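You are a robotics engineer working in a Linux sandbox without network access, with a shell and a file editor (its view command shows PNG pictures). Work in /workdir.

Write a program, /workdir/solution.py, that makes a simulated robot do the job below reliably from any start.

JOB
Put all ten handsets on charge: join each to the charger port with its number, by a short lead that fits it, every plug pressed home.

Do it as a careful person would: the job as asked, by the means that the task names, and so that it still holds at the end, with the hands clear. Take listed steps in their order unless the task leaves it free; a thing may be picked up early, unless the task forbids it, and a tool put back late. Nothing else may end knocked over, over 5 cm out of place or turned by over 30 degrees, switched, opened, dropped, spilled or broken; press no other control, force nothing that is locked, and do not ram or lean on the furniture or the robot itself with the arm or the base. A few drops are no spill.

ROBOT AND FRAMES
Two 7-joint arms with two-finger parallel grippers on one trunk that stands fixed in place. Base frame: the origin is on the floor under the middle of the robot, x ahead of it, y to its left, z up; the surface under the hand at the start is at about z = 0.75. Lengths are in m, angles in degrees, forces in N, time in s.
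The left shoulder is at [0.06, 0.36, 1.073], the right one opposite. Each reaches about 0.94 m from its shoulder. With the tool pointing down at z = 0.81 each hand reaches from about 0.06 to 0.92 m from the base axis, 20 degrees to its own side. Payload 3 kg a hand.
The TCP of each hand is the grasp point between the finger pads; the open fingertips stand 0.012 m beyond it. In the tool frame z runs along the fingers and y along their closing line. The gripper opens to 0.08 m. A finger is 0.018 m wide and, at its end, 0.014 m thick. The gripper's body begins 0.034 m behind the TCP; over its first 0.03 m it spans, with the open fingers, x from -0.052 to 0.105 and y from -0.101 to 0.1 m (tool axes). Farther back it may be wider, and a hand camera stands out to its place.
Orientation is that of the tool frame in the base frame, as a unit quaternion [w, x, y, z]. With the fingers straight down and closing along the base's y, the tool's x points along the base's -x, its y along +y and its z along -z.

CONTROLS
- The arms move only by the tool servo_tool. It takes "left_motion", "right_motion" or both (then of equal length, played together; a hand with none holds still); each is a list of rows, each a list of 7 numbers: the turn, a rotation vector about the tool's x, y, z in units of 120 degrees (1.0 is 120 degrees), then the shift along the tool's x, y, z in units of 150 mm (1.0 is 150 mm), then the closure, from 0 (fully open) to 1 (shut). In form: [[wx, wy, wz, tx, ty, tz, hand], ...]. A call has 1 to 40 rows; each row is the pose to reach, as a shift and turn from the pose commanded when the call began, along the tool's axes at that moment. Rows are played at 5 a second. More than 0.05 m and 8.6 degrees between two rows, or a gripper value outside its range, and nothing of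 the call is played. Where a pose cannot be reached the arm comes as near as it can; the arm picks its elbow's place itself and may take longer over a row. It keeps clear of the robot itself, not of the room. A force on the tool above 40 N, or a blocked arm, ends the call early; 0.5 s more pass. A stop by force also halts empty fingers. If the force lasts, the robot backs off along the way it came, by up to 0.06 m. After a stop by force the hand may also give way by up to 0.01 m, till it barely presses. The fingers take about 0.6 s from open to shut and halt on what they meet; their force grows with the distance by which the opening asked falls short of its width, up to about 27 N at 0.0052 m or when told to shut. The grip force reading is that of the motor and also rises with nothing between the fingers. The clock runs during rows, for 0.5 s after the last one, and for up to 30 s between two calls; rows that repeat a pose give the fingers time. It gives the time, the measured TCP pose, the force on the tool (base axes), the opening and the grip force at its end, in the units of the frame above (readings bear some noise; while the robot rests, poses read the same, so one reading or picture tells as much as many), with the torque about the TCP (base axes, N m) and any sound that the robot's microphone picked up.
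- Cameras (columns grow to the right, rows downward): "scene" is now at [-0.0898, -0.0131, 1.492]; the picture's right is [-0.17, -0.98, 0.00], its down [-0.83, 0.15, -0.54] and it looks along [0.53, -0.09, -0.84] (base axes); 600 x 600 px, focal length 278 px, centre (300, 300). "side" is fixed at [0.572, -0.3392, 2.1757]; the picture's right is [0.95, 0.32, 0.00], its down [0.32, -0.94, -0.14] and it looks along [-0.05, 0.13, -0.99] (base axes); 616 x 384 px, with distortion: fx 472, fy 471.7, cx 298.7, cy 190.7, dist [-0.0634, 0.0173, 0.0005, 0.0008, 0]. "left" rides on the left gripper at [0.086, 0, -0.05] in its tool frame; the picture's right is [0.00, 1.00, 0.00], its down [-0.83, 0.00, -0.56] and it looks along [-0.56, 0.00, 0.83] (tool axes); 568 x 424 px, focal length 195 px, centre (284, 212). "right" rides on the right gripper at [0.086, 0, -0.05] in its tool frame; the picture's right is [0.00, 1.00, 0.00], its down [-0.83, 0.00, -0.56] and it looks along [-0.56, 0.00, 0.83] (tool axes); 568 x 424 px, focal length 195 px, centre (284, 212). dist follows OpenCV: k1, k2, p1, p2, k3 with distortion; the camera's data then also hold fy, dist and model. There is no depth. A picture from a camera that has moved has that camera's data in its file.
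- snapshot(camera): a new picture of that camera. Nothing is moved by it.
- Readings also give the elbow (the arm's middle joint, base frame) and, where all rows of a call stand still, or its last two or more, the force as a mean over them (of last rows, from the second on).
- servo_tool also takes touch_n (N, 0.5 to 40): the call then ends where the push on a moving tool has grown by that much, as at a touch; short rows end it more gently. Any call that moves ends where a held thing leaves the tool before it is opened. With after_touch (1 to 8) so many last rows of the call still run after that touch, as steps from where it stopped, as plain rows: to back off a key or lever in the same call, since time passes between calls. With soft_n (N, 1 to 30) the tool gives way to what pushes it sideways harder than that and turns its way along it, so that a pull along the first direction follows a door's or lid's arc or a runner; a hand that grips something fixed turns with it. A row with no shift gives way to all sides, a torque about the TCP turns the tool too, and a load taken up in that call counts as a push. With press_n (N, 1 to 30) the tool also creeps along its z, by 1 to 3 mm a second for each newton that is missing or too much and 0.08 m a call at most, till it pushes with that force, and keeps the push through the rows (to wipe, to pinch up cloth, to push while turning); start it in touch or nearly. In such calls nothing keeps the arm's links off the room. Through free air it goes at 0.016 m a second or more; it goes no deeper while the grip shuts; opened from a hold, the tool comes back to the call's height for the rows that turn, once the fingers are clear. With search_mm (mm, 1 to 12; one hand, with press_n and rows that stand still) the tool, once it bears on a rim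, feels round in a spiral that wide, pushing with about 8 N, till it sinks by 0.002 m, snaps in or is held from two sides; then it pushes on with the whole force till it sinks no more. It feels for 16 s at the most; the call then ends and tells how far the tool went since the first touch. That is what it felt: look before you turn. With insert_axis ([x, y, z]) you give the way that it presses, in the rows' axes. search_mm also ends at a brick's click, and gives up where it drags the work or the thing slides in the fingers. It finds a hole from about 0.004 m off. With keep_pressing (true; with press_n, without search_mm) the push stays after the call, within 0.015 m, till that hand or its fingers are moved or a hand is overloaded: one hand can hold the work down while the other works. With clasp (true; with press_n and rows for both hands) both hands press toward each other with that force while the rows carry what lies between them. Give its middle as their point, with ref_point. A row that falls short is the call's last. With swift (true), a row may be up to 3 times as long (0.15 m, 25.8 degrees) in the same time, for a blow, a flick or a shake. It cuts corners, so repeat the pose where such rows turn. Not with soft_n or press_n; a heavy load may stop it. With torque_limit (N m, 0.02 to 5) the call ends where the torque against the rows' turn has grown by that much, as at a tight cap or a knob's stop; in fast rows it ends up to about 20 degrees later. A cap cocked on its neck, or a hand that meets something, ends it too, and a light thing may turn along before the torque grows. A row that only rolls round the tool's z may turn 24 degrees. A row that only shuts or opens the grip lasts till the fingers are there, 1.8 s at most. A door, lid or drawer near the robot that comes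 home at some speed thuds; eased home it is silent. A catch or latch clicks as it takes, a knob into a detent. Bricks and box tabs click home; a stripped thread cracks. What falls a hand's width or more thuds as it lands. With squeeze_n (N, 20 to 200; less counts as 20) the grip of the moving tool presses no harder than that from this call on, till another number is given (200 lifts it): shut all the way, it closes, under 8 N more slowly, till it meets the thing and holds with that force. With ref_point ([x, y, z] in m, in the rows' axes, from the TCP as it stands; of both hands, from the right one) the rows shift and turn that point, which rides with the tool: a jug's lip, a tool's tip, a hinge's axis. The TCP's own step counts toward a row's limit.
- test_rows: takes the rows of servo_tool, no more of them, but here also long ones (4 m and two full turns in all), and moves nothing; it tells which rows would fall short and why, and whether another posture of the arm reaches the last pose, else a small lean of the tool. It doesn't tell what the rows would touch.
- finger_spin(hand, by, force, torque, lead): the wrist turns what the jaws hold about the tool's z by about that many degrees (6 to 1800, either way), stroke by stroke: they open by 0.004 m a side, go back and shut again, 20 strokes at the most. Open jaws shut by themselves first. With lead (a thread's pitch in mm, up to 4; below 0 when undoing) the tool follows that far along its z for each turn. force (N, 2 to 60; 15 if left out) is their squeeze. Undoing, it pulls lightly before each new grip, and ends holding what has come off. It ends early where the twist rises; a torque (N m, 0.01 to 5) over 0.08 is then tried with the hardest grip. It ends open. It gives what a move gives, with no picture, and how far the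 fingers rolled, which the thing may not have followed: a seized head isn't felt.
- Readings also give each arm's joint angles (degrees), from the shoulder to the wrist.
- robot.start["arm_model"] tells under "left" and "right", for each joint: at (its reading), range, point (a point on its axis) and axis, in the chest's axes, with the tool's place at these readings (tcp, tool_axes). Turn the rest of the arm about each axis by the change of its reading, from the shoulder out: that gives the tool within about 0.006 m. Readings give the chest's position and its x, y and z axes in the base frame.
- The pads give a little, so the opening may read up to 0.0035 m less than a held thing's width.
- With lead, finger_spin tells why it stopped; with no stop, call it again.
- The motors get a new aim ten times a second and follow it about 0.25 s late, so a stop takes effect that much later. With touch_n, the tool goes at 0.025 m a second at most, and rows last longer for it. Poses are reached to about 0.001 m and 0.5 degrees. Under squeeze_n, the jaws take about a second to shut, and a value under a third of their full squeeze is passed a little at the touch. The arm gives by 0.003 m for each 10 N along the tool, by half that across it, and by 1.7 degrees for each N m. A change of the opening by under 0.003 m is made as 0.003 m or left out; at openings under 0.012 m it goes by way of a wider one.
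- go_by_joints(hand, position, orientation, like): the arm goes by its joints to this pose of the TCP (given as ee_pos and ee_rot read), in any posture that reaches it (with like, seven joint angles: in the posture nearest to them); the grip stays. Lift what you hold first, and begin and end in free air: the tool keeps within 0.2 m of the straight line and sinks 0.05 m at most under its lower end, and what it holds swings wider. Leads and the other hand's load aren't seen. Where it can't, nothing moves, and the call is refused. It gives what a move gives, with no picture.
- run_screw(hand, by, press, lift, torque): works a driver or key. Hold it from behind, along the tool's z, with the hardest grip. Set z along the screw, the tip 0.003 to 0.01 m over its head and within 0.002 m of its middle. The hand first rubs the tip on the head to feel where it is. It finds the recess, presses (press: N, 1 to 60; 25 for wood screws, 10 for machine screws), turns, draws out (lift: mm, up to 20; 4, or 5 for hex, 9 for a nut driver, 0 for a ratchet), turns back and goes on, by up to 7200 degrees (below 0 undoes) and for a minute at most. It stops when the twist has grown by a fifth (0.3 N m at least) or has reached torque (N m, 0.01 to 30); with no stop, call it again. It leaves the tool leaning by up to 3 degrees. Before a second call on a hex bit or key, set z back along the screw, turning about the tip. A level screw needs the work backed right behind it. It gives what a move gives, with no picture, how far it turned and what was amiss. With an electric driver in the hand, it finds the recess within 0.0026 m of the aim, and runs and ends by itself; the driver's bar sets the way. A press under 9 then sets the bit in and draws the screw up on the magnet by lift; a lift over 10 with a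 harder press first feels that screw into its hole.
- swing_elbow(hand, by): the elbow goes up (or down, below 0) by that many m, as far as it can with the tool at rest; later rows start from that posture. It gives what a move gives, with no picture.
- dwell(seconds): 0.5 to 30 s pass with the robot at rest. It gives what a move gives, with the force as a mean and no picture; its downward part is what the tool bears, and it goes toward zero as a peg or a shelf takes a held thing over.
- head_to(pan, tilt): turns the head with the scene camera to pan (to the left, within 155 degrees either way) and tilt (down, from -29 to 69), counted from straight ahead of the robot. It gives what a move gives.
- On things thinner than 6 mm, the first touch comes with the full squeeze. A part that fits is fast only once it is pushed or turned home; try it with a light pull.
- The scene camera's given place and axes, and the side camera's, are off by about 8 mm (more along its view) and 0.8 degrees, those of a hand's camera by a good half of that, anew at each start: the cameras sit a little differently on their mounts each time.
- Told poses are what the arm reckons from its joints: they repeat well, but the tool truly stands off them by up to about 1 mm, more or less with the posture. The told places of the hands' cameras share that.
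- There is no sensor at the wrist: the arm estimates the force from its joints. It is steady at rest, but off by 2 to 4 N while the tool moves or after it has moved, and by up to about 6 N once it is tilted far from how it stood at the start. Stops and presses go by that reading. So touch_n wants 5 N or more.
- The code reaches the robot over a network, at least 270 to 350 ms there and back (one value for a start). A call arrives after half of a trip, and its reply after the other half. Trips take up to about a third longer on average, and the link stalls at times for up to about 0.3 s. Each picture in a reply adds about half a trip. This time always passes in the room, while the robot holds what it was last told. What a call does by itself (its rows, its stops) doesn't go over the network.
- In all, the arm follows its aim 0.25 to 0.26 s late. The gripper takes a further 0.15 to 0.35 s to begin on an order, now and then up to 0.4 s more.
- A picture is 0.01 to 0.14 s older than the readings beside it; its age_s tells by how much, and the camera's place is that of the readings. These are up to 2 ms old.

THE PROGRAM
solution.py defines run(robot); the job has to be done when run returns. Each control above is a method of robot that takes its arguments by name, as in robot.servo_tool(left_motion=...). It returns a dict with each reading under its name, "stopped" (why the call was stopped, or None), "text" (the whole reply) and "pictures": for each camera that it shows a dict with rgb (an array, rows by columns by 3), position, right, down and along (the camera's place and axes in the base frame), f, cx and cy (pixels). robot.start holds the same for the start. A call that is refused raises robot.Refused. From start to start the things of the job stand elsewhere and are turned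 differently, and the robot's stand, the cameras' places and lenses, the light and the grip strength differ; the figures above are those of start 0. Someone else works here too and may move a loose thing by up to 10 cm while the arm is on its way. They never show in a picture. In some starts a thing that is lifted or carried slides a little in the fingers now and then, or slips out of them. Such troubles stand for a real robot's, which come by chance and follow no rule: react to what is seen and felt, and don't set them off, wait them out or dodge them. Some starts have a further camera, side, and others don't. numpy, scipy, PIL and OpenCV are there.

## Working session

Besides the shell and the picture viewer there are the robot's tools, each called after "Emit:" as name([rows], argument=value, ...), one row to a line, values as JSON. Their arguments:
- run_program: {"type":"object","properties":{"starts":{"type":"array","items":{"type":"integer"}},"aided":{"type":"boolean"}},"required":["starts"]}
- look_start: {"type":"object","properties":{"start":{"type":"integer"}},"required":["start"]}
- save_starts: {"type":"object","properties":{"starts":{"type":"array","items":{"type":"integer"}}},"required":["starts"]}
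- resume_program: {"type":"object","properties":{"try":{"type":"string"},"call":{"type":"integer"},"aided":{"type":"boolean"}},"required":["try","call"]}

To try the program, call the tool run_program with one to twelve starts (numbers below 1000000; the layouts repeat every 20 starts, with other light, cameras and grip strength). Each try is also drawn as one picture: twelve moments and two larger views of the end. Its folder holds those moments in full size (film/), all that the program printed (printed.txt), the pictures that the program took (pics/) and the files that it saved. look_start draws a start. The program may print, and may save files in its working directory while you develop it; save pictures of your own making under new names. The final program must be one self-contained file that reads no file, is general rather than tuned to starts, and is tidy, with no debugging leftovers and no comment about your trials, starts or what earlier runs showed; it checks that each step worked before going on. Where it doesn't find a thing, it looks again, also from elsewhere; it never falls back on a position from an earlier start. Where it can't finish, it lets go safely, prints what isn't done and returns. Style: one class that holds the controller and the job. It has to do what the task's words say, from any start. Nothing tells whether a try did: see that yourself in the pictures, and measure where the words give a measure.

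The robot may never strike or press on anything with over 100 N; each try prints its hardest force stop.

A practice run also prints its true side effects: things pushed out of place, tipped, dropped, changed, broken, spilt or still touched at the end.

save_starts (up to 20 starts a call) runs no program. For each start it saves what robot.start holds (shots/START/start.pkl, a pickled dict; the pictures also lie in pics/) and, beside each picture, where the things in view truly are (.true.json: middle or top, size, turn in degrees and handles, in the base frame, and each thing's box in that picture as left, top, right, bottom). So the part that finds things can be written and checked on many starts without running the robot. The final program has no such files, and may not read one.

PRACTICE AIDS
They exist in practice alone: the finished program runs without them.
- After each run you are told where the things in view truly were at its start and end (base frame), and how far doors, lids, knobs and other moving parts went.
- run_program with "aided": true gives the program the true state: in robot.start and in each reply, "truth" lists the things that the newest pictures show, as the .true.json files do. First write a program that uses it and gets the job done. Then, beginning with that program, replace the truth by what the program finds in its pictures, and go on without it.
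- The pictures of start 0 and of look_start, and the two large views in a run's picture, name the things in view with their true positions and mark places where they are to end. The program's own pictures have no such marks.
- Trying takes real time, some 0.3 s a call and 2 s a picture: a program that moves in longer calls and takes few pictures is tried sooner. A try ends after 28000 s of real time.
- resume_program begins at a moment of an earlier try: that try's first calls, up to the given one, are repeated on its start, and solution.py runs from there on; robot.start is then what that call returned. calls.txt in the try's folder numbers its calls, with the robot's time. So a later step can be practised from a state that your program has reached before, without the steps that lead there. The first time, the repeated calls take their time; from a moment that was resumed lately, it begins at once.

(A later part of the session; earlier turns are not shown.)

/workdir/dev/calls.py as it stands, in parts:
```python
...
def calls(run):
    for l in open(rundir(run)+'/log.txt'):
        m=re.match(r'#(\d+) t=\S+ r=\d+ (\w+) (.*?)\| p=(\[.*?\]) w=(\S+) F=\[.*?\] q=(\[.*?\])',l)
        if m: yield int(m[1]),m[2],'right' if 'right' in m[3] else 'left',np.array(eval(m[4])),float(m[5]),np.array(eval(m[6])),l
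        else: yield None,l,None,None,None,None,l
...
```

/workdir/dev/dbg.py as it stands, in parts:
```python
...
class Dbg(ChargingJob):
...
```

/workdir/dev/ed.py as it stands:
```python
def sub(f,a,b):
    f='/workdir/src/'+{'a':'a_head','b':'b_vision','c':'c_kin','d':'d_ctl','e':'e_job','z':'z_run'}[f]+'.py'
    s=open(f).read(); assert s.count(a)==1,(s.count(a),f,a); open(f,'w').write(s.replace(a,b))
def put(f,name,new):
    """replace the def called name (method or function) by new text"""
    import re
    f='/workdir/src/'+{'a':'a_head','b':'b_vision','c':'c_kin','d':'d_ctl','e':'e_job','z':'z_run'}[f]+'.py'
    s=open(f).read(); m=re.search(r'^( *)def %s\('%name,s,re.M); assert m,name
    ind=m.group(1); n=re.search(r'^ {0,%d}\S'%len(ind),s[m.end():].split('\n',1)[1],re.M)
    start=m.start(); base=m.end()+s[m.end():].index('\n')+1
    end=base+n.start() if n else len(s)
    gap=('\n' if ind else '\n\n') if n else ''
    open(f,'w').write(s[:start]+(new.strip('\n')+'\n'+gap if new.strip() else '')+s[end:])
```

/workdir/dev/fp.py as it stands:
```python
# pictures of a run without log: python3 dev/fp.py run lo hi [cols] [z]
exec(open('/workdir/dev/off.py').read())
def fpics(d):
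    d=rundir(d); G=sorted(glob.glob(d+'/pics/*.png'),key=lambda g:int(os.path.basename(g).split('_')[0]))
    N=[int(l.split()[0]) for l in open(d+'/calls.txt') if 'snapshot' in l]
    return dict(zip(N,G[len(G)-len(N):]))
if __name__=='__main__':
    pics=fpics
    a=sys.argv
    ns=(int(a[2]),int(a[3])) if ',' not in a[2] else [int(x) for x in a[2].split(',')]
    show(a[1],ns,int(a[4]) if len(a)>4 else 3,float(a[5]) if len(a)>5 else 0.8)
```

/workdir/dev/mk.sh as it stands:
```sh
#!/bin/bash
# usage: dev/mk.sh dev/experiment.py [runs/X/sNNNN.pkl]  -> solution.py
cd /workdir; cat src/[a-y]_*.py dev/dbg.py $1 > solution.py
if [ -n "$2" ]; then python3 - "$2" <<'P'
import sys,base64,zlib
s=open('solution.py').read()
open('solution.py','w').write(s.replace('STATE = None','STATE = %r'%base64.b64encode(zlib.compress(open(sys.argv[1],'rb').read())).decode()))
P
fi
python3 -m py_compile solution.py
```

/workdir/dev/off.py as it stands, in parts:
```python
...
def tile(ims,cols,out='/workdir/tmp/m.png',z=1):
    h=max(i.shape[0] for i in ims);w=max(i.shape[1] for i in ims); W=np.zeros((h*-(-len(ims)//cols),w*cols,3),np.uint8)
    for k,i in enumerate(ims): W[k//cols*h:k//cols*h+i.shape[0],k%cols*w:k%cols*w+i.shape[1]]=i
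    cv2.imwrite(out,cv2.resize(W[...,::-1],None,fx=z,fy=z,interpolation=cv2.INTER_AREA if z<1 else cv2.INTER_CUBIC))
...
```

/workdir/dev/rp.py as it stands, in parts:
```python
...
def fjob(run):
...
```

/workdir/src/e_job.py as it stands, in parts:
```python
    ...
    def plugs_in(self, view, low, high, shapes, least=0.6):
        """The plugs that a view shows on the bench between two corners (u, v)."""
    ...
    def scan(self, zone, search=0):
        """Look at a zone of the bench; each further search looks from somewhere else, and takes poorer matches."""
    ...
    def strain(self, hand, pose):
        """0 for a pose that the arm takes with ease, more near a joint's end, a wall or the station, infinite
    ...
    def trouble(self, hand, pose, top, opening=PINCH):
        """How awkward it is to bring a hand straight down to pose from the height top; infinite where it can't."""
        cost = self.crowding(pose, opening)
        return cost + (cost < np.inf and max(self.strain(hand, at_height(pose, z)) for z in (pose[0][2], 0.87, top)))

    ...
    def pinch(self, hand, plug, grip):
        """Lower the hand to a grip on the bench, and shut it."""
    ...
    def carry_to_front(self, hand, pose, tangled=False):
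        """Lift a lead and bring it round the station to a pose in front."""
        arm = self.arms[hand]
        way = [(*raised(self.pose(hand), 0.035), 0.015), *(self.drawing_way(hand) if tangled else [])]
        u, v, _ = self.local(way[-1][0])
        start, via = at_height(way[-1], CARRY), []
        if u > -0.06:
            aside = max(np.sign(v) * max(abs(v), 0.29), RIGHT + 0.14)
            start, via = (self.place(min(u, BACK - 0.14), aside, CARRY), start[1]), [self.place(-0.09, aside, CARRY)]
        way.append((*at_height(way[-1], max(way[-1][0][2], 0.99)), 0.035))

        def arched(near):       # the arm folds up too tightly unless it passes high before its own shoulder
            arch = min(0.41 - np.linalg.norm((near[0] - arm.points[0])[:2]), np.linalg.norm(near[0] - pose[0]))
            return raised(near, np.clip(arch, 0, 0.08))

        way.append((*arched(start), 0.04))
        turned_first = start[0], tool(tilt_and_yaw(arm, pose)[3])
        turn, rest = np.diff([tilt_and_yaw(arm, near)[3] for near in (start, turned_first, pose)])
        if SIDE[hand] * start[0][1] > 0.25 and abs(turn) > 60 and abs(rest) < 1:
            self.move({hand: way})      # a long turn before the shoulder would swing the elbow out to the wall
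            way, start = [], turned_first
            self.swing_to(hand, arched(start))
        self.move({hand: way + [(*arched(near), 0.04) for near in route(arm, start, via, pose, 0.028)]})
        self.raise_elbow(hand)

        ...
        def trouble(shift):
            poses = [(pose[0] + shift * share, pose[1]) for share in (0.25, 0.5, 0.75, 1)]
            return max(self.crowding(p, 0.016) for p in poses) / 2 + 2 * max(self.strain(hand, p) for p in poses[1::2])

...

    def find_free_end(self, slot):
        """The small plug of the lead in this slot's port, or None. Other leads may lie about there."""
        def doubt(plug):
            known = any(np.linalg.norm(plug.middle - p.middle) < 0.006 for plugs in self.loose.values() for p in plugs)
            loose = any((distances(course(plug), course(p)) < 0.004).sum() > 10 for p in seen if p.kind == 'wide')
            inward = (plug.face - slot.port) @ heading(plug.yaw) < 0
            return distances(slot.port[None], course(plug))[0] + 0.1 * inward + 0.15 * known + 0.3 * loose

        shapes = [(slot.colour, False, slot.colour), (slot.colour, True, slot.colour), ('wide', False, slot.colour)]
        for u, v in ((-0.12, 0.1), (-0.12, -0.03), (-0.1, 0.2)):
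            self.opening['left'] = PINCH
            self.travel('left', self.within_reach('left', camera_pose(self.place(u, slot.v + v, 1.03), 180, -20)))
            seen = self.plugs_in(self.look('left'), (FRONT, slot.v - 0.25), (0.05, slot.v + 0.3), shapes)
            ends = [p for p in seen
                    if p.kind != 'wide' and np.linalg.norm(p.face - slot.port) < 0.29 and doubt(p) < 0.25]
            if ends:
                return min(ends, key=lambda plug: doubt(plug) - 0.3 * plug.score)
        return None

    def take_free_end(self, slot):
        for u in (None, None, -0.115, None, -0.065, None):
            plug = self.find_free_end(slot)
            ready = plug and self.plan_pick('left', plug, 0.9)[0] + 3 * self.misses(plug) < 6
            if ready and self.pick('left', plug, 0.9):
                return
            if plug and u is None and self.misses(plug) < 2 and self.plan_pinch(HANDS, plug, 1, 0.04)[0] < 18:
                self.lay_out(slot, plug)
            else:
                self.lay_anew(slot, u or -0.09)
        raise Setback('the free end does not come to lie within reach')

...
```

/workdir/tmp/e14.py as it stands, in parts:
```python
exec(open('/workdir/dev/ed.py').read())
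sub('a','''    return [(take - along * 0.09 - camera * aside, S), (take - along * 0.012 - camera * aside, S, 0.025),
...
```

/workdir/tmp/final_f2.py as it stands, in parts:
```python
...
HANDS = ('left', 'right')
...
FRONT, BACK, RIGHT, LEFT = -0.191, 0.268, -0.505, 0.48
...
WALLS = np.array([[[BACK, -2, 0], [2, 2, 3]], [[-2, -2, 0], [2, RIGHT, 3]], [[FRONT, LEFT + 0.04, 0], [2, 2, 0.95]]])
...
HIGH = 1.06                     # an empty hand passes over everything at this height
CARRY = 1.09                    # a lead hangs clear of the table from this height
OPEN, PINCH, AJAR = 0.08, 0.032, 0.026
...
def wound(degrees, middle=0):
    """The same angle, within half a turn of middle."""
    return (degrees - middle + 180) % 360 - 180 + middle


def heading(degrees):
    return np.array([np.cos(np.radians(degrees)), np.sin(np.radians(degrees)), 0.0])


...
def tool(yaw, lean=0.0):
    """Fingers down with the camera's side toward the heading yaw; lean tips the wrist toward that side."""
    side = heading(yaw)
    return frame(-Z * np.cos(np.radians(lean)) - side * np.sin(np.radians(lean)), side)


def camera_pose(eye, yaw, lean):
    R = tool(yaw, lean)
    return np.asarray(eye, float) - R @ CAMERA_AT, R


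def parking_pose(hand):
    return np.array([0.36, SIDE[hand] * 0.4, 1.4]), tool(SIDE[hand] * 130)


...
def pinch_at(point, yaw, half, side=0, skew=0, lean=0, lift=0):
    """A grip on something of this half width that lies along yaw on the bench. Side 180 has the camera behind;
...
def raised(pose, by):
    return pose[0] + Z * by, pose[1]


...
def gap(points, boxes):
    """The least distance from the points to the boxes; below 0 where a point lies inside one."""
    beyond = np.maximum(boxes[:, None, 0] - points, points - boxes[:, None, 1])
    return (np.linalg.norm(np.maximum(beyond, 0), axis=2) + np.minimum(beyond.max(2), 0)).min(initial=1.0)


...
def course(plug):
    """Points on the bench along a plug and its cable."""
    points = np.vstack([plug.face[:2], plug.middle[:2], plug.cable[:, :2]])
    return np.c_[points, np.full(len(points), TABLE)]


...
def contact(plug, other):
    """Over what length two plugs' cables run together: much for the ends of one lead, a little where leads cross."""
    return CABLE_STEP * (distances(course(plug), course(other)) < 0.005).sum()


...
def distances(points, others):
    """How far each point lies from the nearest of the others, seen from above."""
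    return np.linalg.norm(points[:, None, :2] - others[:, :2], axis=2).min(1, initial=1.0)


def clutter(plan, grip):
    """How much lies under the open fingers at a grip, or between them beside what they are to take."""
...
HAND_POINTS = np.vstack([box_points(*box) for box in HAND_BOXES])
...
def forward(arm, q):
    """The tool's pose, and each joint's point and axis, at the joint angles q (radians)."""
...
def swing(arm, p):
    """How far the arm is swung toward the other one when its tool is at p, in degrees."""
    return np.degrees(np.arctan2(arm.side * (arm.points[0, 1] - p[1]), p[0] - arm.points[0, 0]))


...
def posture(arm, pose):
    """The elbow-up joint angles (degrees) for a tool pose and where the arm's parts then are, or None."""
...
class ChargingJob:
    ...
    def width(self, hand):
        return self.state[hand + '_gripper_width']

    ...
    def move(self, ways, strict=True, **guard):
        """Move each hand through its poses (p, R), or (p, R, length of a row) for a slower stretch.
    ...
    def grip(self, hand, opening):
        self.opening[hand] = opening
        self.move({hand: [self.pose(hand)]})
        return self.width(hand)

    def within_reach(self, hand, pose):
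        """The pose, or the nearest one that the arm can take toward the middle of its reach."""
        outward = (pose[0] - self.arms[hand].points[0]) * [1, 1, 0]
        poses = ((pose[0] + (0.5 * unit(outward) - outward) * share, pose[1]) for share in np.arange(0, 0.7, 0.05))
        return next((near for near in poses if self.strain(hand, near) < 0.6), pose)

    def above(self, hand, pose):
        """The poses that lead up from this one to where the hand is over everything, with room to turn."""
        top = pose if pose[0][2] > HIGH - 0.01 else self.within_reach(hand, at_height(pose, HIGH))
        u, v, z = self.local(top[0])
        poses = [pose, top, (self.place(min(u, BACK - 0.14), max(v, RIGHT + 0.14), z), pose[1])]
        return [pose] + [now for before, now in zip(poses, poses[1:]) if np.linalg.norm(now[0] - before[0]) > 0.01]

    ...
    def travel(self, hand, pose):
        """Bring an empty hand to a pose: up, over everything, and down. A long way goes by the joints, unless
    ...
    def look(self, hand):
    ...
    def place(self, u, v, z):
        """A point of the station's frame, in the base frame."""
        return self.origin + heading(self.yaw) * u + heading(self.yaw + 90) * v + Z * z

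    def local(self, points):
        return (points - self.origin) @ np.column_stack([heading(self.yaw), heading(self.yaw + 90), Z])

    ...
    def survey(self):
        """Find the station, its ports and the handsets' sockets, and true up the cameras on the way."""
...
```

View /workdir/tmp/m.png

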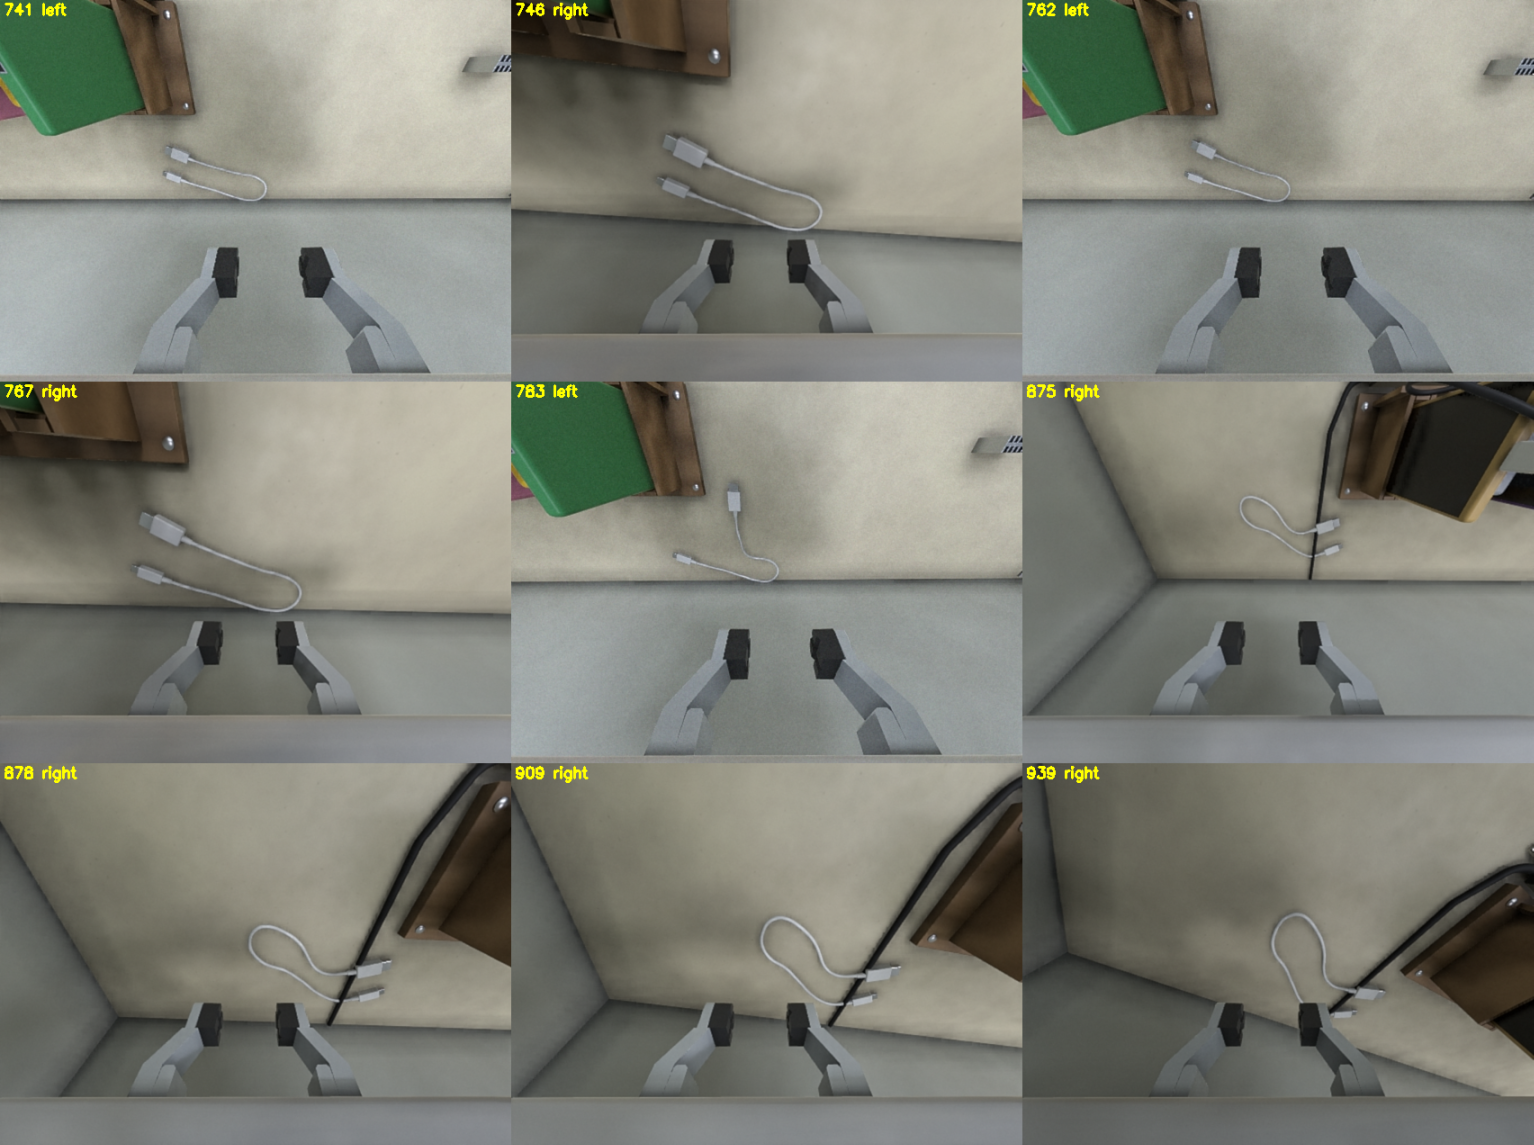

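```bash
cd /workdir; cat > dev/fe_stats.py <<'E'
exec(open('/workdir/dev/rp.py').read())
from multiprocessing import Pool
def one(r):
    cv2.setNumThreads(1)
    j,P,V=fjob(r); out=[]; N=list(P); last=None
    for i,n in enumerate(N):
        if 'left' not in P[n]: continue
        d=json.load(open(P[n][:-4]+'.json')); u,v,z=j.local(np.array(d['position']))
        if not (abs(z-1.03)<0.004 and u<-0.09 and d['along'][2]<-0.96 and abs(d['right'][1])>0.99): continue
        best=min(((abs(v-s.v-dv)+abs(u-du),s.number,k) for s in j.slots for k,(du,dv) in enumerate(((-0.12,0.1),(-0.12,-0.03),(-0.1,0.2)))))
        if best[0]>0.012: best=(best[0],None,None)
        if best[1] is None: out.append((r,n,None,None,[],(u,v))); continue
        slot=j.slots[best[1]-1]
        shapes=[(slot.colour,False,slot.colour),(slot.colour,True,slot.colour),('wide',False,slot.colour)]
        seen=j.plugs_in(V(n),(FRONT,slot.v-0.25),(0.05,slot.v+0.3),shapes)
        for p in seen: p.plan=None
        out.append((r,n,slot,best[2],seen,(u,v)))
    return out
R=[os.path.basename(d) for d in sorted(glob.glob('/workdir/runs/054_*')+glob.glob('/workdir/runs/063_*'))]
with Pool(2) as p: A=sum(p.map(one,R,1),[])
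pickle.dump(A,open('/workdir/tmp/fe.pkl','wb')); print(len(A),sum(a[2] is None for a in A))
E
time OMP_NUM_THREADS=1 python3 dev/fe_stats.py
python3 - <<'E'
import glob
for d in sorted(glob.glob('/workdir/runs/054_*')+glob.glob('/workdir/runs/063_*')):
    L=[l.split() for l in open(d+'/calls.txt')]; t=[float(l[1]) for l in L]; dt=[0]+[b-a for a,b in zip(t,t[1:])]
    short=[L[i][3]=='servo_tool' and dt[i]<1.42 for i in range(len(L))]
    ev=[(int(L[i][0])) for i in range(4,len(L)-5) if 2.0<dt[i]<3.6 and L[i][3]=='servo_tool' and all(short[i-3:i]) and all(short[i+1:i+6])]
    print(d[-3:],ev,end='; ')
E
```

```text
283 0
120 [507, 784]; 121 []; 122 []; 123 []; 125 []; 127 []; 128 []; 130 []; 132 []; 134 [831]; 138 [741, 750]; 139 []; 140 [255, 532, 546, 564, 573]; 141 [1005]; 144 []; 146 []; 149 []; 150 []; 151 []; 153 []; 155 []; 156 []; 157 []; 158 []; 
real	2m8.585s
user	3m57.086s
sys	0m7.648s
```

```bash
cd /workdir; python3 - <<'E'
exec(open('/workdir/dev/rp.py').read())
for ox,oy in ((0.432,-0.154),(0.532,-0.203)):
  j=job(); j.origin=np.array([ox,oy,0])
  for hand in HANDS:
    arm=j.arms[hand]; q1=posture(arm,parking_pose(hand)).angles
    for v in (-0.36,-0.29,0.0,0.25,0.34):
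        row=[]
        for u in (0.128,0.09,0.05,0.0):
            worst=1
            for yaw in range(0,360,30):
                pose=(j.place(u,v,HIGH),tool(yaw))
                if j.strain(hand,pose)>0.6: continue
                q0=posture(arm,pose).angles
                for s in np.linspace(0,1,21):
                    p,R,pts,_=forward(arm,np.radians(q0+(q1-q0)*s))
                    worst=min(worst,gap(j.local(p+HAND_POINTS@R.T),WALLS))
            row.append(round(worst*1000))
        print(ox,hand,v,row)
E
```

```text
0.432 left -0.36 [1000, 1000, 1000, 1000]
0.432 left -0.29 [1000, 1000, 1000, 1000]
0.432 left 0.0 [-12, 14, 36, 62]
0.432 left 0.25 [24, 55, 84, 119]
0.432 left 0.34 [28, 62, 94, 131]
0.432 right -0.36 [30, 35, 35, 35]
0.432 right -0.29 [30, 66, 103, 105]
0.432 right 0.0 [27, 60, 91, 127]
0.432 right 0.25 [-1, 26, 49, 76]
0.432 right 0.34 [-19, 6, 29, 54]
0.532 left -0.36 [1000, 1000, 1000, 1000]
0.532 left -0.29 [1000, 1000, 1000, 1000]
0.532 left 0.0 [1000, 1000, 60, 96]
0.532 left 0.25 [29, 65, 101, 141]
0.532 left 0.34 [30, 68, 106, 150]
0.532 right -0.36 [30, 35, 35, 35]
0.532 right -0.29 [30, 68, 105, 105]
0.532 right 0.0 [30, 68, 107, 154]
0.532 right 0.25 [24, 58, 92, 127]
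0.532 right 0.34 [10, 46, 76, 111]
```

```bash
cd /workdir; python3 - <<'E'
exec(open('/workdir/dev/rp.py').read())
A=pickle.load(open('tmp/fe.pkl','rb'))
H=[];E=[]
for r,n,slot,k,seen,_ in A:
    near=[p for p in seen if np.linalg.norm(p.face-slot.port)<0.29]
    def d(p):
        c=course(p); return '%s%s %.2f y%d (%d,%d) c%d min%d end%d'%(p.kind,'E'*p.on_edge,p.score,p.yaw,*((p.middle-slot.port)[:2]*1000),len(p.cable),1000*distances(slot.port[None],c)[0],1000*np.linalg.norm((c[-1]-slot.port)[:2]))
    small=[p for p in near if p.kind!='wide']
    if len(near)==1 and small:
        p=near[0]; H.append(p.yaw); e=np.linalg.norm((course(p)[-1]-slot.port)[:2]); E.append(e)
        if not 30<p.yaw<200: print('ODD',r[-3:],n,slot.number,k,d(p))
    elif not any(len(p.cable) and np.linalg.norm((course(p)[-1]-slot.port)[:2])<0.05 and p.kind!='wide' for p in near) or len([p for p in near if distances(slot.port[None],course(p))[0]<0.12])>1: print(r[-3:],n,slot.number,k,' | '.join(map(d,near)))
print(len(H),np.histogram(H,range(0,361,30))[0],np.histogram(E,[0,.04,.05,.07,.1,.15,.3])[0], sum(len([p for p in a[4] if np.linalg.norm(p.face-a[2].port)<0.29])>1 for a in A))
E
```

```text
120 88 9 0 wide 0.75 y98 (25,-191) c8 min181 end249 | black 0.75 y96 (-114,122) c27 min112 end118
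120 163 10 0 wide 0.87 y112 (-98,-48) c56 min72 end72 | white 0.83 y99 (-108,166) c44 min27 end27 | white 0.83 y111 (-59,-31) c56 min67 end113 | whiteE 0.73 y95 (27,-81) c4 min76 end120
120 339 8 0 white 0.86 y94 (-99,176) c44 min27 end27 | wide 0.85 y112 (-99,-124) c24 min153 end251 | white 0.84 y111 (-59,-108) c28 min117 end249 | white 0.77 y93 (30,-162) c4 min154 end199
120 533 6 0 wide 0.70 y271 (19,274) c2 min263 end301
120 536 6 1 white 0.83 y264 (-113,-11) c34 min112 end135 | whiteE 0.78 y90 (27,-234) c0 min225 end235 | white 0.63 y273 (20,277) c1 min268 end297
120 553 6 0 whiteE 0.80 y163 (-128,182) c18 min153 end153 | wide 0.69 y270 (19,274) c2 min263 end301
122 158 10 0 white 0.86 y117 (-33,-104) c56 min103 end156 | white 0.86 y96 (-116,179) c44 min28 end28 | wide 0.80 y120 (-68,-124) c56 min128 end128 | whiteE 0.78 y266 (-185,147) c20 min231 end321
123 110 9 0 black 0.81 y176 (-97,171) c14 min132 end132 | wide 0.72 y75 (24,-140) c19 min131 end246
123 182 10 0 white 0.81 y98 (-28,-102) c56 min96 end145 | white 0.81 y92 (-95,143) c44 min28 end28 | wide 0.79 y98 (-68,-108) c56 min119 end126
125 162 10 0 white 0.87 y70 (-100,144) c45 min27 end27 | wide 0.84 y114 (-145,-34) c56 min103 end104 | white 0.72 y113 (-107,-16) c56 min104 end146
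127 88 9 0 black 0.80 y95 (-125,125) c23 min122 end124 | black 0.79 y94 (16,-122) c22 min111 end249
ODD 127 599 2 0 black 0.88 y205 (-166,43) c35 min83 end83
128 137 10 0 whiteE 0.88 y116 (-84,143) c26 min78 end95 | wide 0.83 y73 (-68,-101) c56 min111 end137 | white 0.78 y74 (-27,-113) c56 min106 end144
130 160 10 0 white 0.76 y90 (-96,142) c44 min28 end28 | white 0.68 y81 (-79,-2) c56 min78 end126 | wide 0.65 y84 (-122,2) c56 min86 end86
130 349 8 0 white 0.82 y93 (-97,142) c44 min28 end28 | wide 0.81 y80 (-121,-73) c56 min127 end127 | white 0.80 y81 (-79,-78) c56 min103 end155
ODD 132 588 2 0 black 0.91 y204 (-171,35) c34 min84 end84
ODD 134 580 2 0 black 0.86 y236 (-128,-1) c36 min83 end83
ODD 134 857 1 0 whiteE 0.85 y211 (-117,107) c29 min138 end138
ODD 138 886 1 0 white 0.84 y211 (-175,103) c44 min48 end48
139 161 10 0 wide 0.82 y85 (-90,-94) c56 min121 end125 | white 0.81 y86 (-48,-95) c56 min97 end147 | white 0.77 y126 (-87,110) c44 min27 end27
140 167 10 0 wide 0.85 y111 (-99,-47) c56 min72 end72 | white 0.83 y100 (-108,177) c44 min27 end27 | white 0.77 y110 (-60,-31) c56 min67 end112
140 280 7 0 
ODD 140 283 7 1 black 0.82 y293 (-85,-83) c56 min32 end32
140 364 8 0 white 0.85 y88 (-96,147) c44 min28 end28 | white 0.83 y113 (-60,-107) c56 min117 end167 | wide 0.81 y111 (-99,-123) c56 min134 end134 | wide 0.68 y108 (-43,-45) c3 min58 end82
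140 587 6 0 white 0.79 y131 (-133,109) c28 min31 end31 | whiteE 0.78 y308 (-42,8) c28 min36 end190 | whiteE 0.72 y314 (-91,64) c13 min101 end190 | whiteE 0.71 y131 (-63,33) c7 min32 end32 | wide 0.62 y271 (19,273) c2 min261 end299
ODD 140 705 2 0 blackE 0.72 y24 (-81,146) c43 min36 end36
140 1051 5 0 
140 1054 5 1 
140 1057 5 2 
141 900 4 0 white 0.81 y82 (-71,122) c36 min35 end35 | white 0.70 y93 (-114,109) c25 min96 end96 | wide 0.68 y174 (-98,83) c25 min54 end58
141 915 4 0 white 0.82 y98 (-125,153) c56 min76 end169 | wide 0.77 y177 (-105,116) c25 min52 end52 | white 0.76 y100 (-65,163) c28 min53 end53
144 89 9 0 black 0.83 y94 (-125,109) c23 min119 end123 | blackE 0.79 y23 (-47,-51) c56 min59 end90 | wide 0.78 y42 (-68,47) c56 min81 end91
144 164 10 0 wide 0.79 y98 (1,-83) c26 min72 end226 | white 0.77 y86 (-93,143) c44 min31 end31
ODD 144 605 2 0 black 0.85 y205 (-167,51) c34 min84 end84
149 159 10 0 wide 0.86 y49 (-140,0) c12 min133 end199 | white 0.83 y93 (-104,155) c44 min27 end27 | white 0.81 y50 (-108,-27) c23 min103 end228 | wide 0.72 y300 (-88,252) c8 min255 end321
150 164 10 0 white 0.80 y90 (-95,144) c43 min32 end32 | wide 0.78 y82 (-121,2) c56 min85 end85 | white 0.66 y83 (-79,-1) c56 min78 end126
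150 324 8 0 white 0.81 y90 (-88,140) c44 min29 end29 | white 0.79 y82 (-79,-78) c56 min103 end157 | wide 0.79 y80 (-121,-74) c56 min129 end129
151 88 9 0 wide 0.82 y94 (24,-175) c12 min165 end253 | black 0.82 y100 (-135,134) c23 min119 end119
ODD 151 918 1 0 white 0.89 y204 (-164,64) c45 min48 end48
153 161 10 0 wide 0.87 y90 (-160,2) c56 min119 end119 | white 0.82 y90 (-117,3) c56 min117 end161 | white 0.80 y99 (-118,106) c51 min60 end61
153 653 4 0 white 0.76 y90 (-120,117) c42 min27 end27 | white 0.69 y128 (-84,155) c56 min46 end168 | wide 0.61 y42 (-89,123) c46 min28 end28
153 667 4 0 wide 0.85 y42 (-81,123) c37 min33 end33 | white 0.84 y110 (-147,150) c40 min33 end33 | white 0.78 y122 (-71,162) c56 min44 end157
153 670 4 1 whiteE 0.83 y122 (-70,159) c56 min44 end174 | white 0.83 y110 (-146,150) c14 min142 end142 | white 0.81 y42 (-82,125) c12 min141 end141
153 867 1 0 whiteE 0.83 y90 (-36,-88) c10 min85 end154 | white 0.81 y94 (-113,157) c43 min31 end31
155 88 9 0 black 0.83 y114 (-56,-39) c56 min67 end115 | black 0.82 y92 (-118,124) c45 min30 end30 | wide 0.81 y114 (-94,-56) c56 min76 end76
156 88 9 0 black 0.90 y101 (-122,97) c15 min123 end123 | wide 0.85 y95 (23,-154) c16 min143 end251
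157 76 9 0 wide 0.83 y107 (-115,-50) c56 min90 end90 | black 0.82 y108 (-75,-37) c56 min82 end130 | blackE 0.82 y111 (-121,115) c27 min95 end105
157 145 10 0 white 0.82 y81 (-81,156) c44 min29 end29 | wide 0.80 y93 (-108,-91) c56 min124 end124 | white 0.79 y94 (-66,-84) c56 min99 end156
158 110 9 0 black 0.89 y90 (-130,129) c21 min125 end125 | blackE 0.80 y93 (23,-180) c11 min170 end252
ODD 158 1004 1 0 white 0.80 y213 (-177,100) c44 min49 end49
193 [  1   3  43 124   4   7   6   4   0   1   0   0] [130   8   4  15  32   4] 85
```

```bash
cd /workdir; python3 - <<'E'
exec(open('/workdir/dev/rp.py').read())
P=fpics('063_start140'); ims=[]
for n,box in ((479,(40,170,400,400)),(500,(40,170,400,400)),(587,(60,100,420,330)),(607,(60,100,420,330)),(644,(110,0,470,230)),(647,(110,0,470,230))):
    im=cv2.imread(P[n])[...,::-1][box[1]:box[3],box[0]:box[2]]; im=cv2.resize(im,None,fx=2,fy=2,interpolation=cv2.INTER_CUBIC); cv2.putText(im,str(n),(4,16),0,0.6,(255,255,0),2); ims.append(im)
tile(ims,2)
E
```

```text
(no output)
```

View /workdir/tmp/m.png

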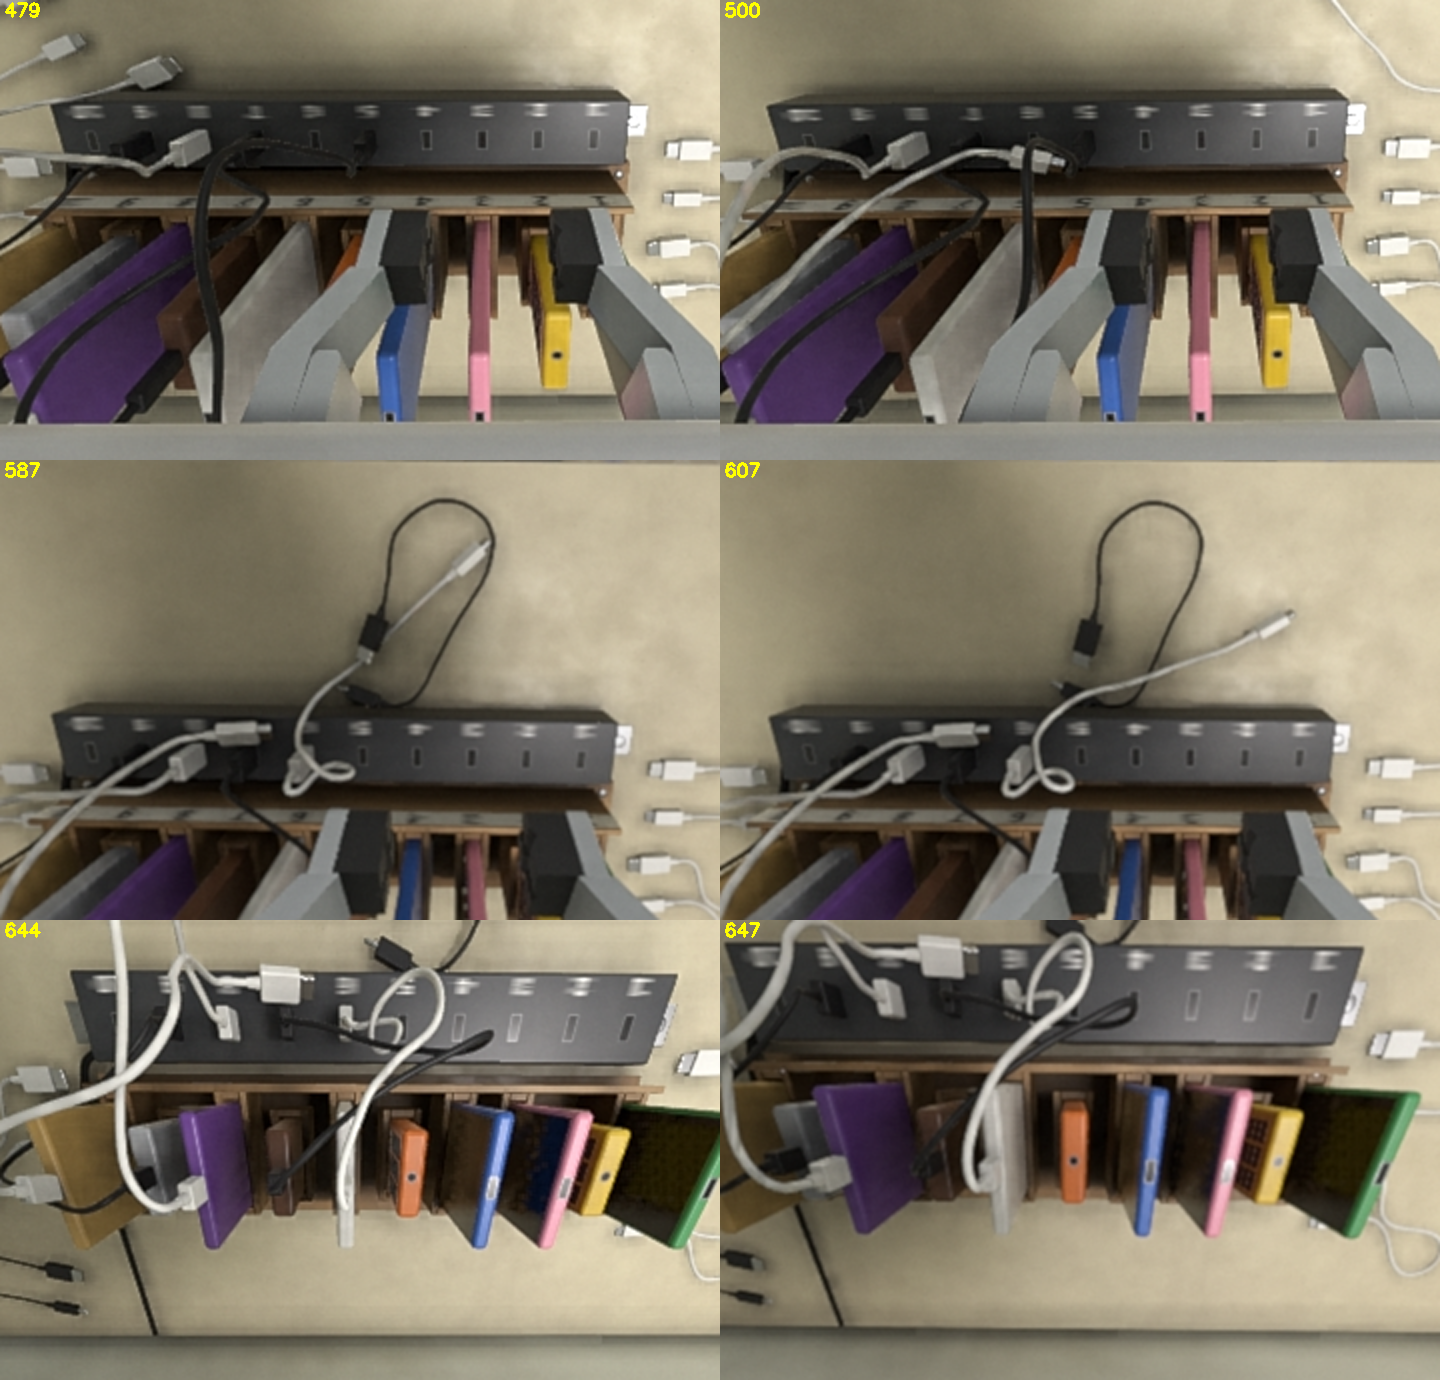

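```bash
cd /workdir; python3 - <<'E'
exec(open('/workdir/dev/ed.py').read())
sub('d','''        """The poses that lead up from this one to where the hand is over everything, with room to turn."""
''','''        """The poses that lead up from this one to where the hand is over everything, with room to turn, and to swing
        back if the arm reaches far across."""
''')
sub('d','''        poses = [pose, top, (self.place(min(u, BACK - 0.14), max(v, RIGHT + 0.14), z), pose[1])]
''','''        room = 0.14 if swing(self.arms[hand], top[0]) < 33 else 0.22
        poses = [pose, top, (self.place(min(u, BACK - room), max(v, RIGHT + 0.14), z), pose[1])]
''')
sub('e','''        """Lift a lead and bring it round the station to a pose in front."""
        arm = self.arms[hand]
''','''        """Lift a lead and bring it round the station to a pose in front. Another may come along and drop there."""
        arm = self.arms[hand]
        self.changed.add('front')
''')
put('e','find_free_end','''    def doubt(self, slot, plug, wide_plugs):
        """What speaks against a small plug being the free end of the lead in this slot's port: its cable doesn't end
        there, it lay there before, or its cable runs along or even up to a loose wide plug's."""
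        cable = course(plug)
        shifts = [np.linalg.norm(plug.middle - before.middle) for plugs in self.loose.values() for before in plugs
                  if before.colour == plug.colour and abs(wound(plug.yaw - before.yaw)) < 30]
        joined = any(distances(one.middle[None], course(other))[0] < 0.015
                     for wide in wide_plugs for one, other in ((plug, wide), (wide, plug))
                     if np.linalg.norm(plug.middle - wide.middle) > 0.03)
        return (distances(slot.port[None], cable[-1:])[0] + 0.15 * (min(shifts, default=1) < 0.02) + 0.2 * joined
                + 0.1 * any(contact(plug, wide) > 0.05 for wide in wide_plugs)
                + 0.1 * ((plug.face - slot.port) @ heading(plug.yaw) < 0))

    def find_free_end(self, slot):
        """The small plug of the lead in this slot's port, or None. Other leads may lie about there."""
        shapes = [(slot.colour, False, slot.colour), (slot.colour, True, slot.colour), ('wide', False, slot.colour)]
        for u, v in ((-0.12, 0.1), (-0.12, -0.03), (-0.1, 0.2)):
            self.opening['left'] = PINCH
            self.travel('left', self.within_reach('left', camera_pose(self.place(u, slot.v + v, 1.03), 180, -20)))
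            seen = self.plugs_in(self.look('left'), (FRONT, slot.v - 0.25), (0.05, slot.v + 0.3), shapes)
            ends = [(self.doubt(slot, plug, [other for other in seen if other.kind == 'wide']), plug) for plug in seen
                    if plug.kind != 'wide' and np.linalg.norm(plug.face - slot.port) < 0.29]
            ends = [(doubt - 0.3 * plug.score, plug) for doubt, plug in ends if doubt < 0.25]
            if ends:
                return min(ends, key=lambda end: end[0])[1]
        return None
''')
sub('e','''            plug = self.find_free_end(slot)
''','''            plug = self.find_free_end(slot)
            if plug and not 15 < (plug.yaw - self.yaw) % 360 < 245:     # turning it round would sweep the station
                plug = None
''')
E
cat > dev/fe_eval.py <<'E'
exec(open('/workdir/dev/rp.py').read())
A=pickle.load(open('tmp/fe.pkl','rb')); j=job()
def old(slot,plug,seen):
    loose=any((distances(course(plug),course(p))<0.004).sum()>10 for p in seen if p.kind=='wide')
    return distances(slot.port[None],course(plug))[0]+0.1*((plug.face-slot.port)@heading(plug.yaw)<0)+0.3*loose
M=[]
for r,n,slot,k,seen,_ in A:
    c=[p for p in seen if p.kind!='wide' and np.linalg.norm(p.face-slot.port)<0.29]; W=[p for p in seen if p.kind=='wide']
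    o=[old(slot,p,seen) for p in c]; w=[j.doubt(slot,p,W) for p in c]
    ch=lambda ds:min([(d-0.3*p.score,i) for i,(d,p) in enumerate(zip(ds,c)) if d<0.25],default=(0,None))[1]
    s=sorted(d-0.3*p.score for d,p in zip(w,c))
    if ch(o)!=ch(w) or len(s)>1 and s[1]-s[0]<0.1 or ch(w) is None: print(r[-3:],n,slot.number,ch(o),ch(w),['y%d (%d,%d) c%d %.2f>%.2f'%(p.yaw,*((p.middle-slot.port)[:2]*1000),len(p.cable),a,b) for p,a,b in zip(c,o,w)])
    if ch(w) is not None: M.append(w[ch(w)])
print(np.histogram(M,[0,.05,.1,.15,.2,.25])[0])
E
python3 dev/fe_eval.py
cat > dev/k19.py <<'E'

STATE = None
def run(robot):
    j = Dbg(robot)
    j.survey()
    for zone, hand in (('right front', 'right'), ('right back', 'right')):
        plugs = [p for p in j.scan(zone) if len(p.cable) > 25 and p.kind == 'wide']
        for plug in plugs[:2]:
            for i, lift in ((7, 0), (10, 0.0007), (13, 0), (16, 0.0007)):
                opts = [pinch_at(np.r_[plug.cable[i, :2], 0], plug.cable[i, 2] + 180, 0.0035, side, skew, lean, lift) for side in (0, 180) for skew in (0, 20, -20, 40, -40) for lean in (0, 10, -10)]
                cost, k = min((j.trouble(hand, g.pose, CARRY, g.opening) + clutter(plug.plan, g) + 0.02 * k, k) for k, g in enumerate(opts))
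                if cost > 6: continue
                g = opts[k]; j.tried = [None]; j.opening[hand] = PINCH
                j.travel(hand, raised(g.pose, 0.075))
                try: j.pinch(hand, plug, g); msg = ''
                except Setback as e: msg = str(e)[:70]
                print(zone, plug.colour, i, lift, k, round(j.width(hand), 4), j.state[hand + '_force'], round(j.pose(hand)[0][2] - g.pose[0][2], 4), msg)
                j.grip(hand, 0.016); j.move({hand: [raised(j.pose(hand), 0.06)]})
E
dev/mk.sh dev/k19.py
```

```text
120 533 6 None None []
123 87 9 0 None ['y74 (24,-140) c20 0.23>0.35']
123 90 9 0 None ['y74 (24,-139) c20 0.23>0.35']
123 94 9 0 None ['y71 (25,-142) c16 0.23>0.33']
140 280 7 None None []
140 587 6 0 0 ['y131 (-133,109) c28 0.03>0.03', 'y308 (-42,8) c28 0.14>0.29', 'y314 (-91,64) c13 0.20>0.29', 'y131 (-63,33) c7 0.03>0.03']
140 1051 5 None None []
140 1054 5 None None []
140 1057 5 None None []
141 915 4 0 0 ['y98 (-125,153) c56 0.08>0.17', 'y100 (-65,163) c28 0.35>0.15']
153 653 4 1 0 ['y90 (-120,117) c42 0.33>0.13', 'y128 (-84,155) c56 0.05>0.17']
153 667 4 None 0 ['y110 (-147,150) c40 0.33>0.13', 'y122 (-71,162) c56 0.34>0.26']
153 670 4 0 1 ['y122 (-70,159) c56 0.04>0.17', 'y110 (-146,150) c14 0.14>0.14', 'y42 (-82,125) c12 0.14>0.14']
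[206  20  45   4   0]
```

Emit:
run_program(starts=[158], aided=true)

```text
start 158: the program ran to its end; ended at 236 s after 121 calls; force stops 0; side effects: none; picture: runs/064_start158/film.png
truly, at the start (base frame, m): short white lead middle [0.666, 0.04, 0.752]; wide white plug middle [0.614, -0.032, 0.754], turned -119.0 degrees; narrow white plug middle [0.652, -0.05, 0.753], turned 63.0 degrees; short black lead middle [0.335, -0.485, 0.752]; wide black plug middle [0.308, -0.399, 0.754], turned 94.0 degrees; round-pin black plug middle [0.349, -0.396, 0.754], turned -101.0 degrees; short white lead middle [0.469, 0.163, 0.752]; wide white plug middle [0.452, 0.075, 0.754], turned -87.0 degrees; narrow white plug middle [0.494, 0.078, 0.753], turned 96.0 degrees; short white lead middle [0.295, 0.178, 0.752]; wide white plug middle [0.271, 0.092, 0.754], turned -92.0 degrees; narrow white plug middle [0.313, 0.091, 0.753], turned 95.0 degrees; short black lead middle [0.614, -0.595, 0.752]; wide black plug middle [0.623, -0.505, 0.754], turned 66.0 degrees; round-pin black plug middle [0.663, -0.519, 0.754], turned -122.0 degrees; short white lead middle [0.608, -0.486, 0.752]
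truly, at the end (base frame, m): short white lead middle [0.666, 0.04, 0.752]; wide white plug middle [0.614, -0.032, 0.754], turned -119.0 degrees; narrow white plug middle [0.652, -0.05, 0.753], turned 63.0 degrees; short black lead middle [0.335, -0.485, 0.752]; wide black plug middle [0.308, -0.399, 0.754], turned 94.0 degrees; round-pin black plug middle [0.349, -0.396, 0.754], turned -101.0 degrees; short white lead middle [0.469, 0.163, 0.752]; wide white plug middle [0.452, 0.075, 0.754], turned -87.0 degrees; narrow white plug middle [0.494, 0.078, 0.753], turned 96.0 degrees; short white lead middle [0.295, 0.178, 0.752]; wide white plug middle [0.271, 0.092, 0.754], turned -92.0 degrees; narrow white plug middle [0.313, 0.091, 0.753], turned 95.0 degrees; short black lead middle [0.604, -0.589, 0.752]; wide black plug middle [0.649, -0.517, 0.754], turned 42.0 degrees; round-pin black plug middle [0.665, -0.521, 0.754], turned -117.0 degrees; short white lead middle [0.606, -0.493, 0.752]
right front white 7 0 2 0.0014 [-0.3, 0.1, 1.3] -0.0001 
right front white 10 0.0007 2 0.0011 [0.6, -1.2, 1.4] -0.0003 
right front white 13 0 0 0.0011 [-0.3, 1.1, -1.1] 0.0003 
right front white 16 0.0007 0 0.0011 [-0.3, 0.7, 0.7] -0.0002 
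right back black 7 0 0 0.0014 [2.2, 0.6, -0.9] 0.0004 
right back black 10 0.0007 0 0.0014 [0.3, -0.6, 0.4] -0.0002 
right back black 13 0 0 0.0017 [0.4, -0.1, 0.6] 0.0009 
right back black 16 0.0007 0 0.0011 [0.0, 0.4, -1.2] -0.0004 
right back black 10 0.0007 27 0.0014 [-0.5, 2.1, 4.8] 0.0024 
right back black 13 0 27 0.0 [-1.4, 2.7, 9.4] 0.0032 the fingers shut on nothing
right back black 16 0.0007 6 0.0 [0.3, 0.0, 5.5] 0.0031 the fingers shut on nothing
```

```bash
cd /workdir; cat > dev/ends.py <<'E'
exec(open('/workdir/dev/rp.py').read())
ims=[]
for d in sorted(glob.glob('/workdir/runs/'+sys.argv[1]+'_*')):
    P=fpics(os.path.basename(d)); f=list(P.values())[-5]
    im=cv2.resize(cv2.imread(f)[...,::-1][0:185,90:480],None,fx=1.45,fy=1.45,interpolation=cv2.INTER_CUBIC); cv2.putText(im,d[-3:],(4,18),0,0.7,(255,0,0),2); ims.append(im)
tile(ims,3)
E
python3 dev/ends.py 063; cat src/*.py > solution.py; awk 'length>120' solution.py; python3 -c "import ast;ast.parse(open('solution.py').read())"
```

```text
(no output)
```

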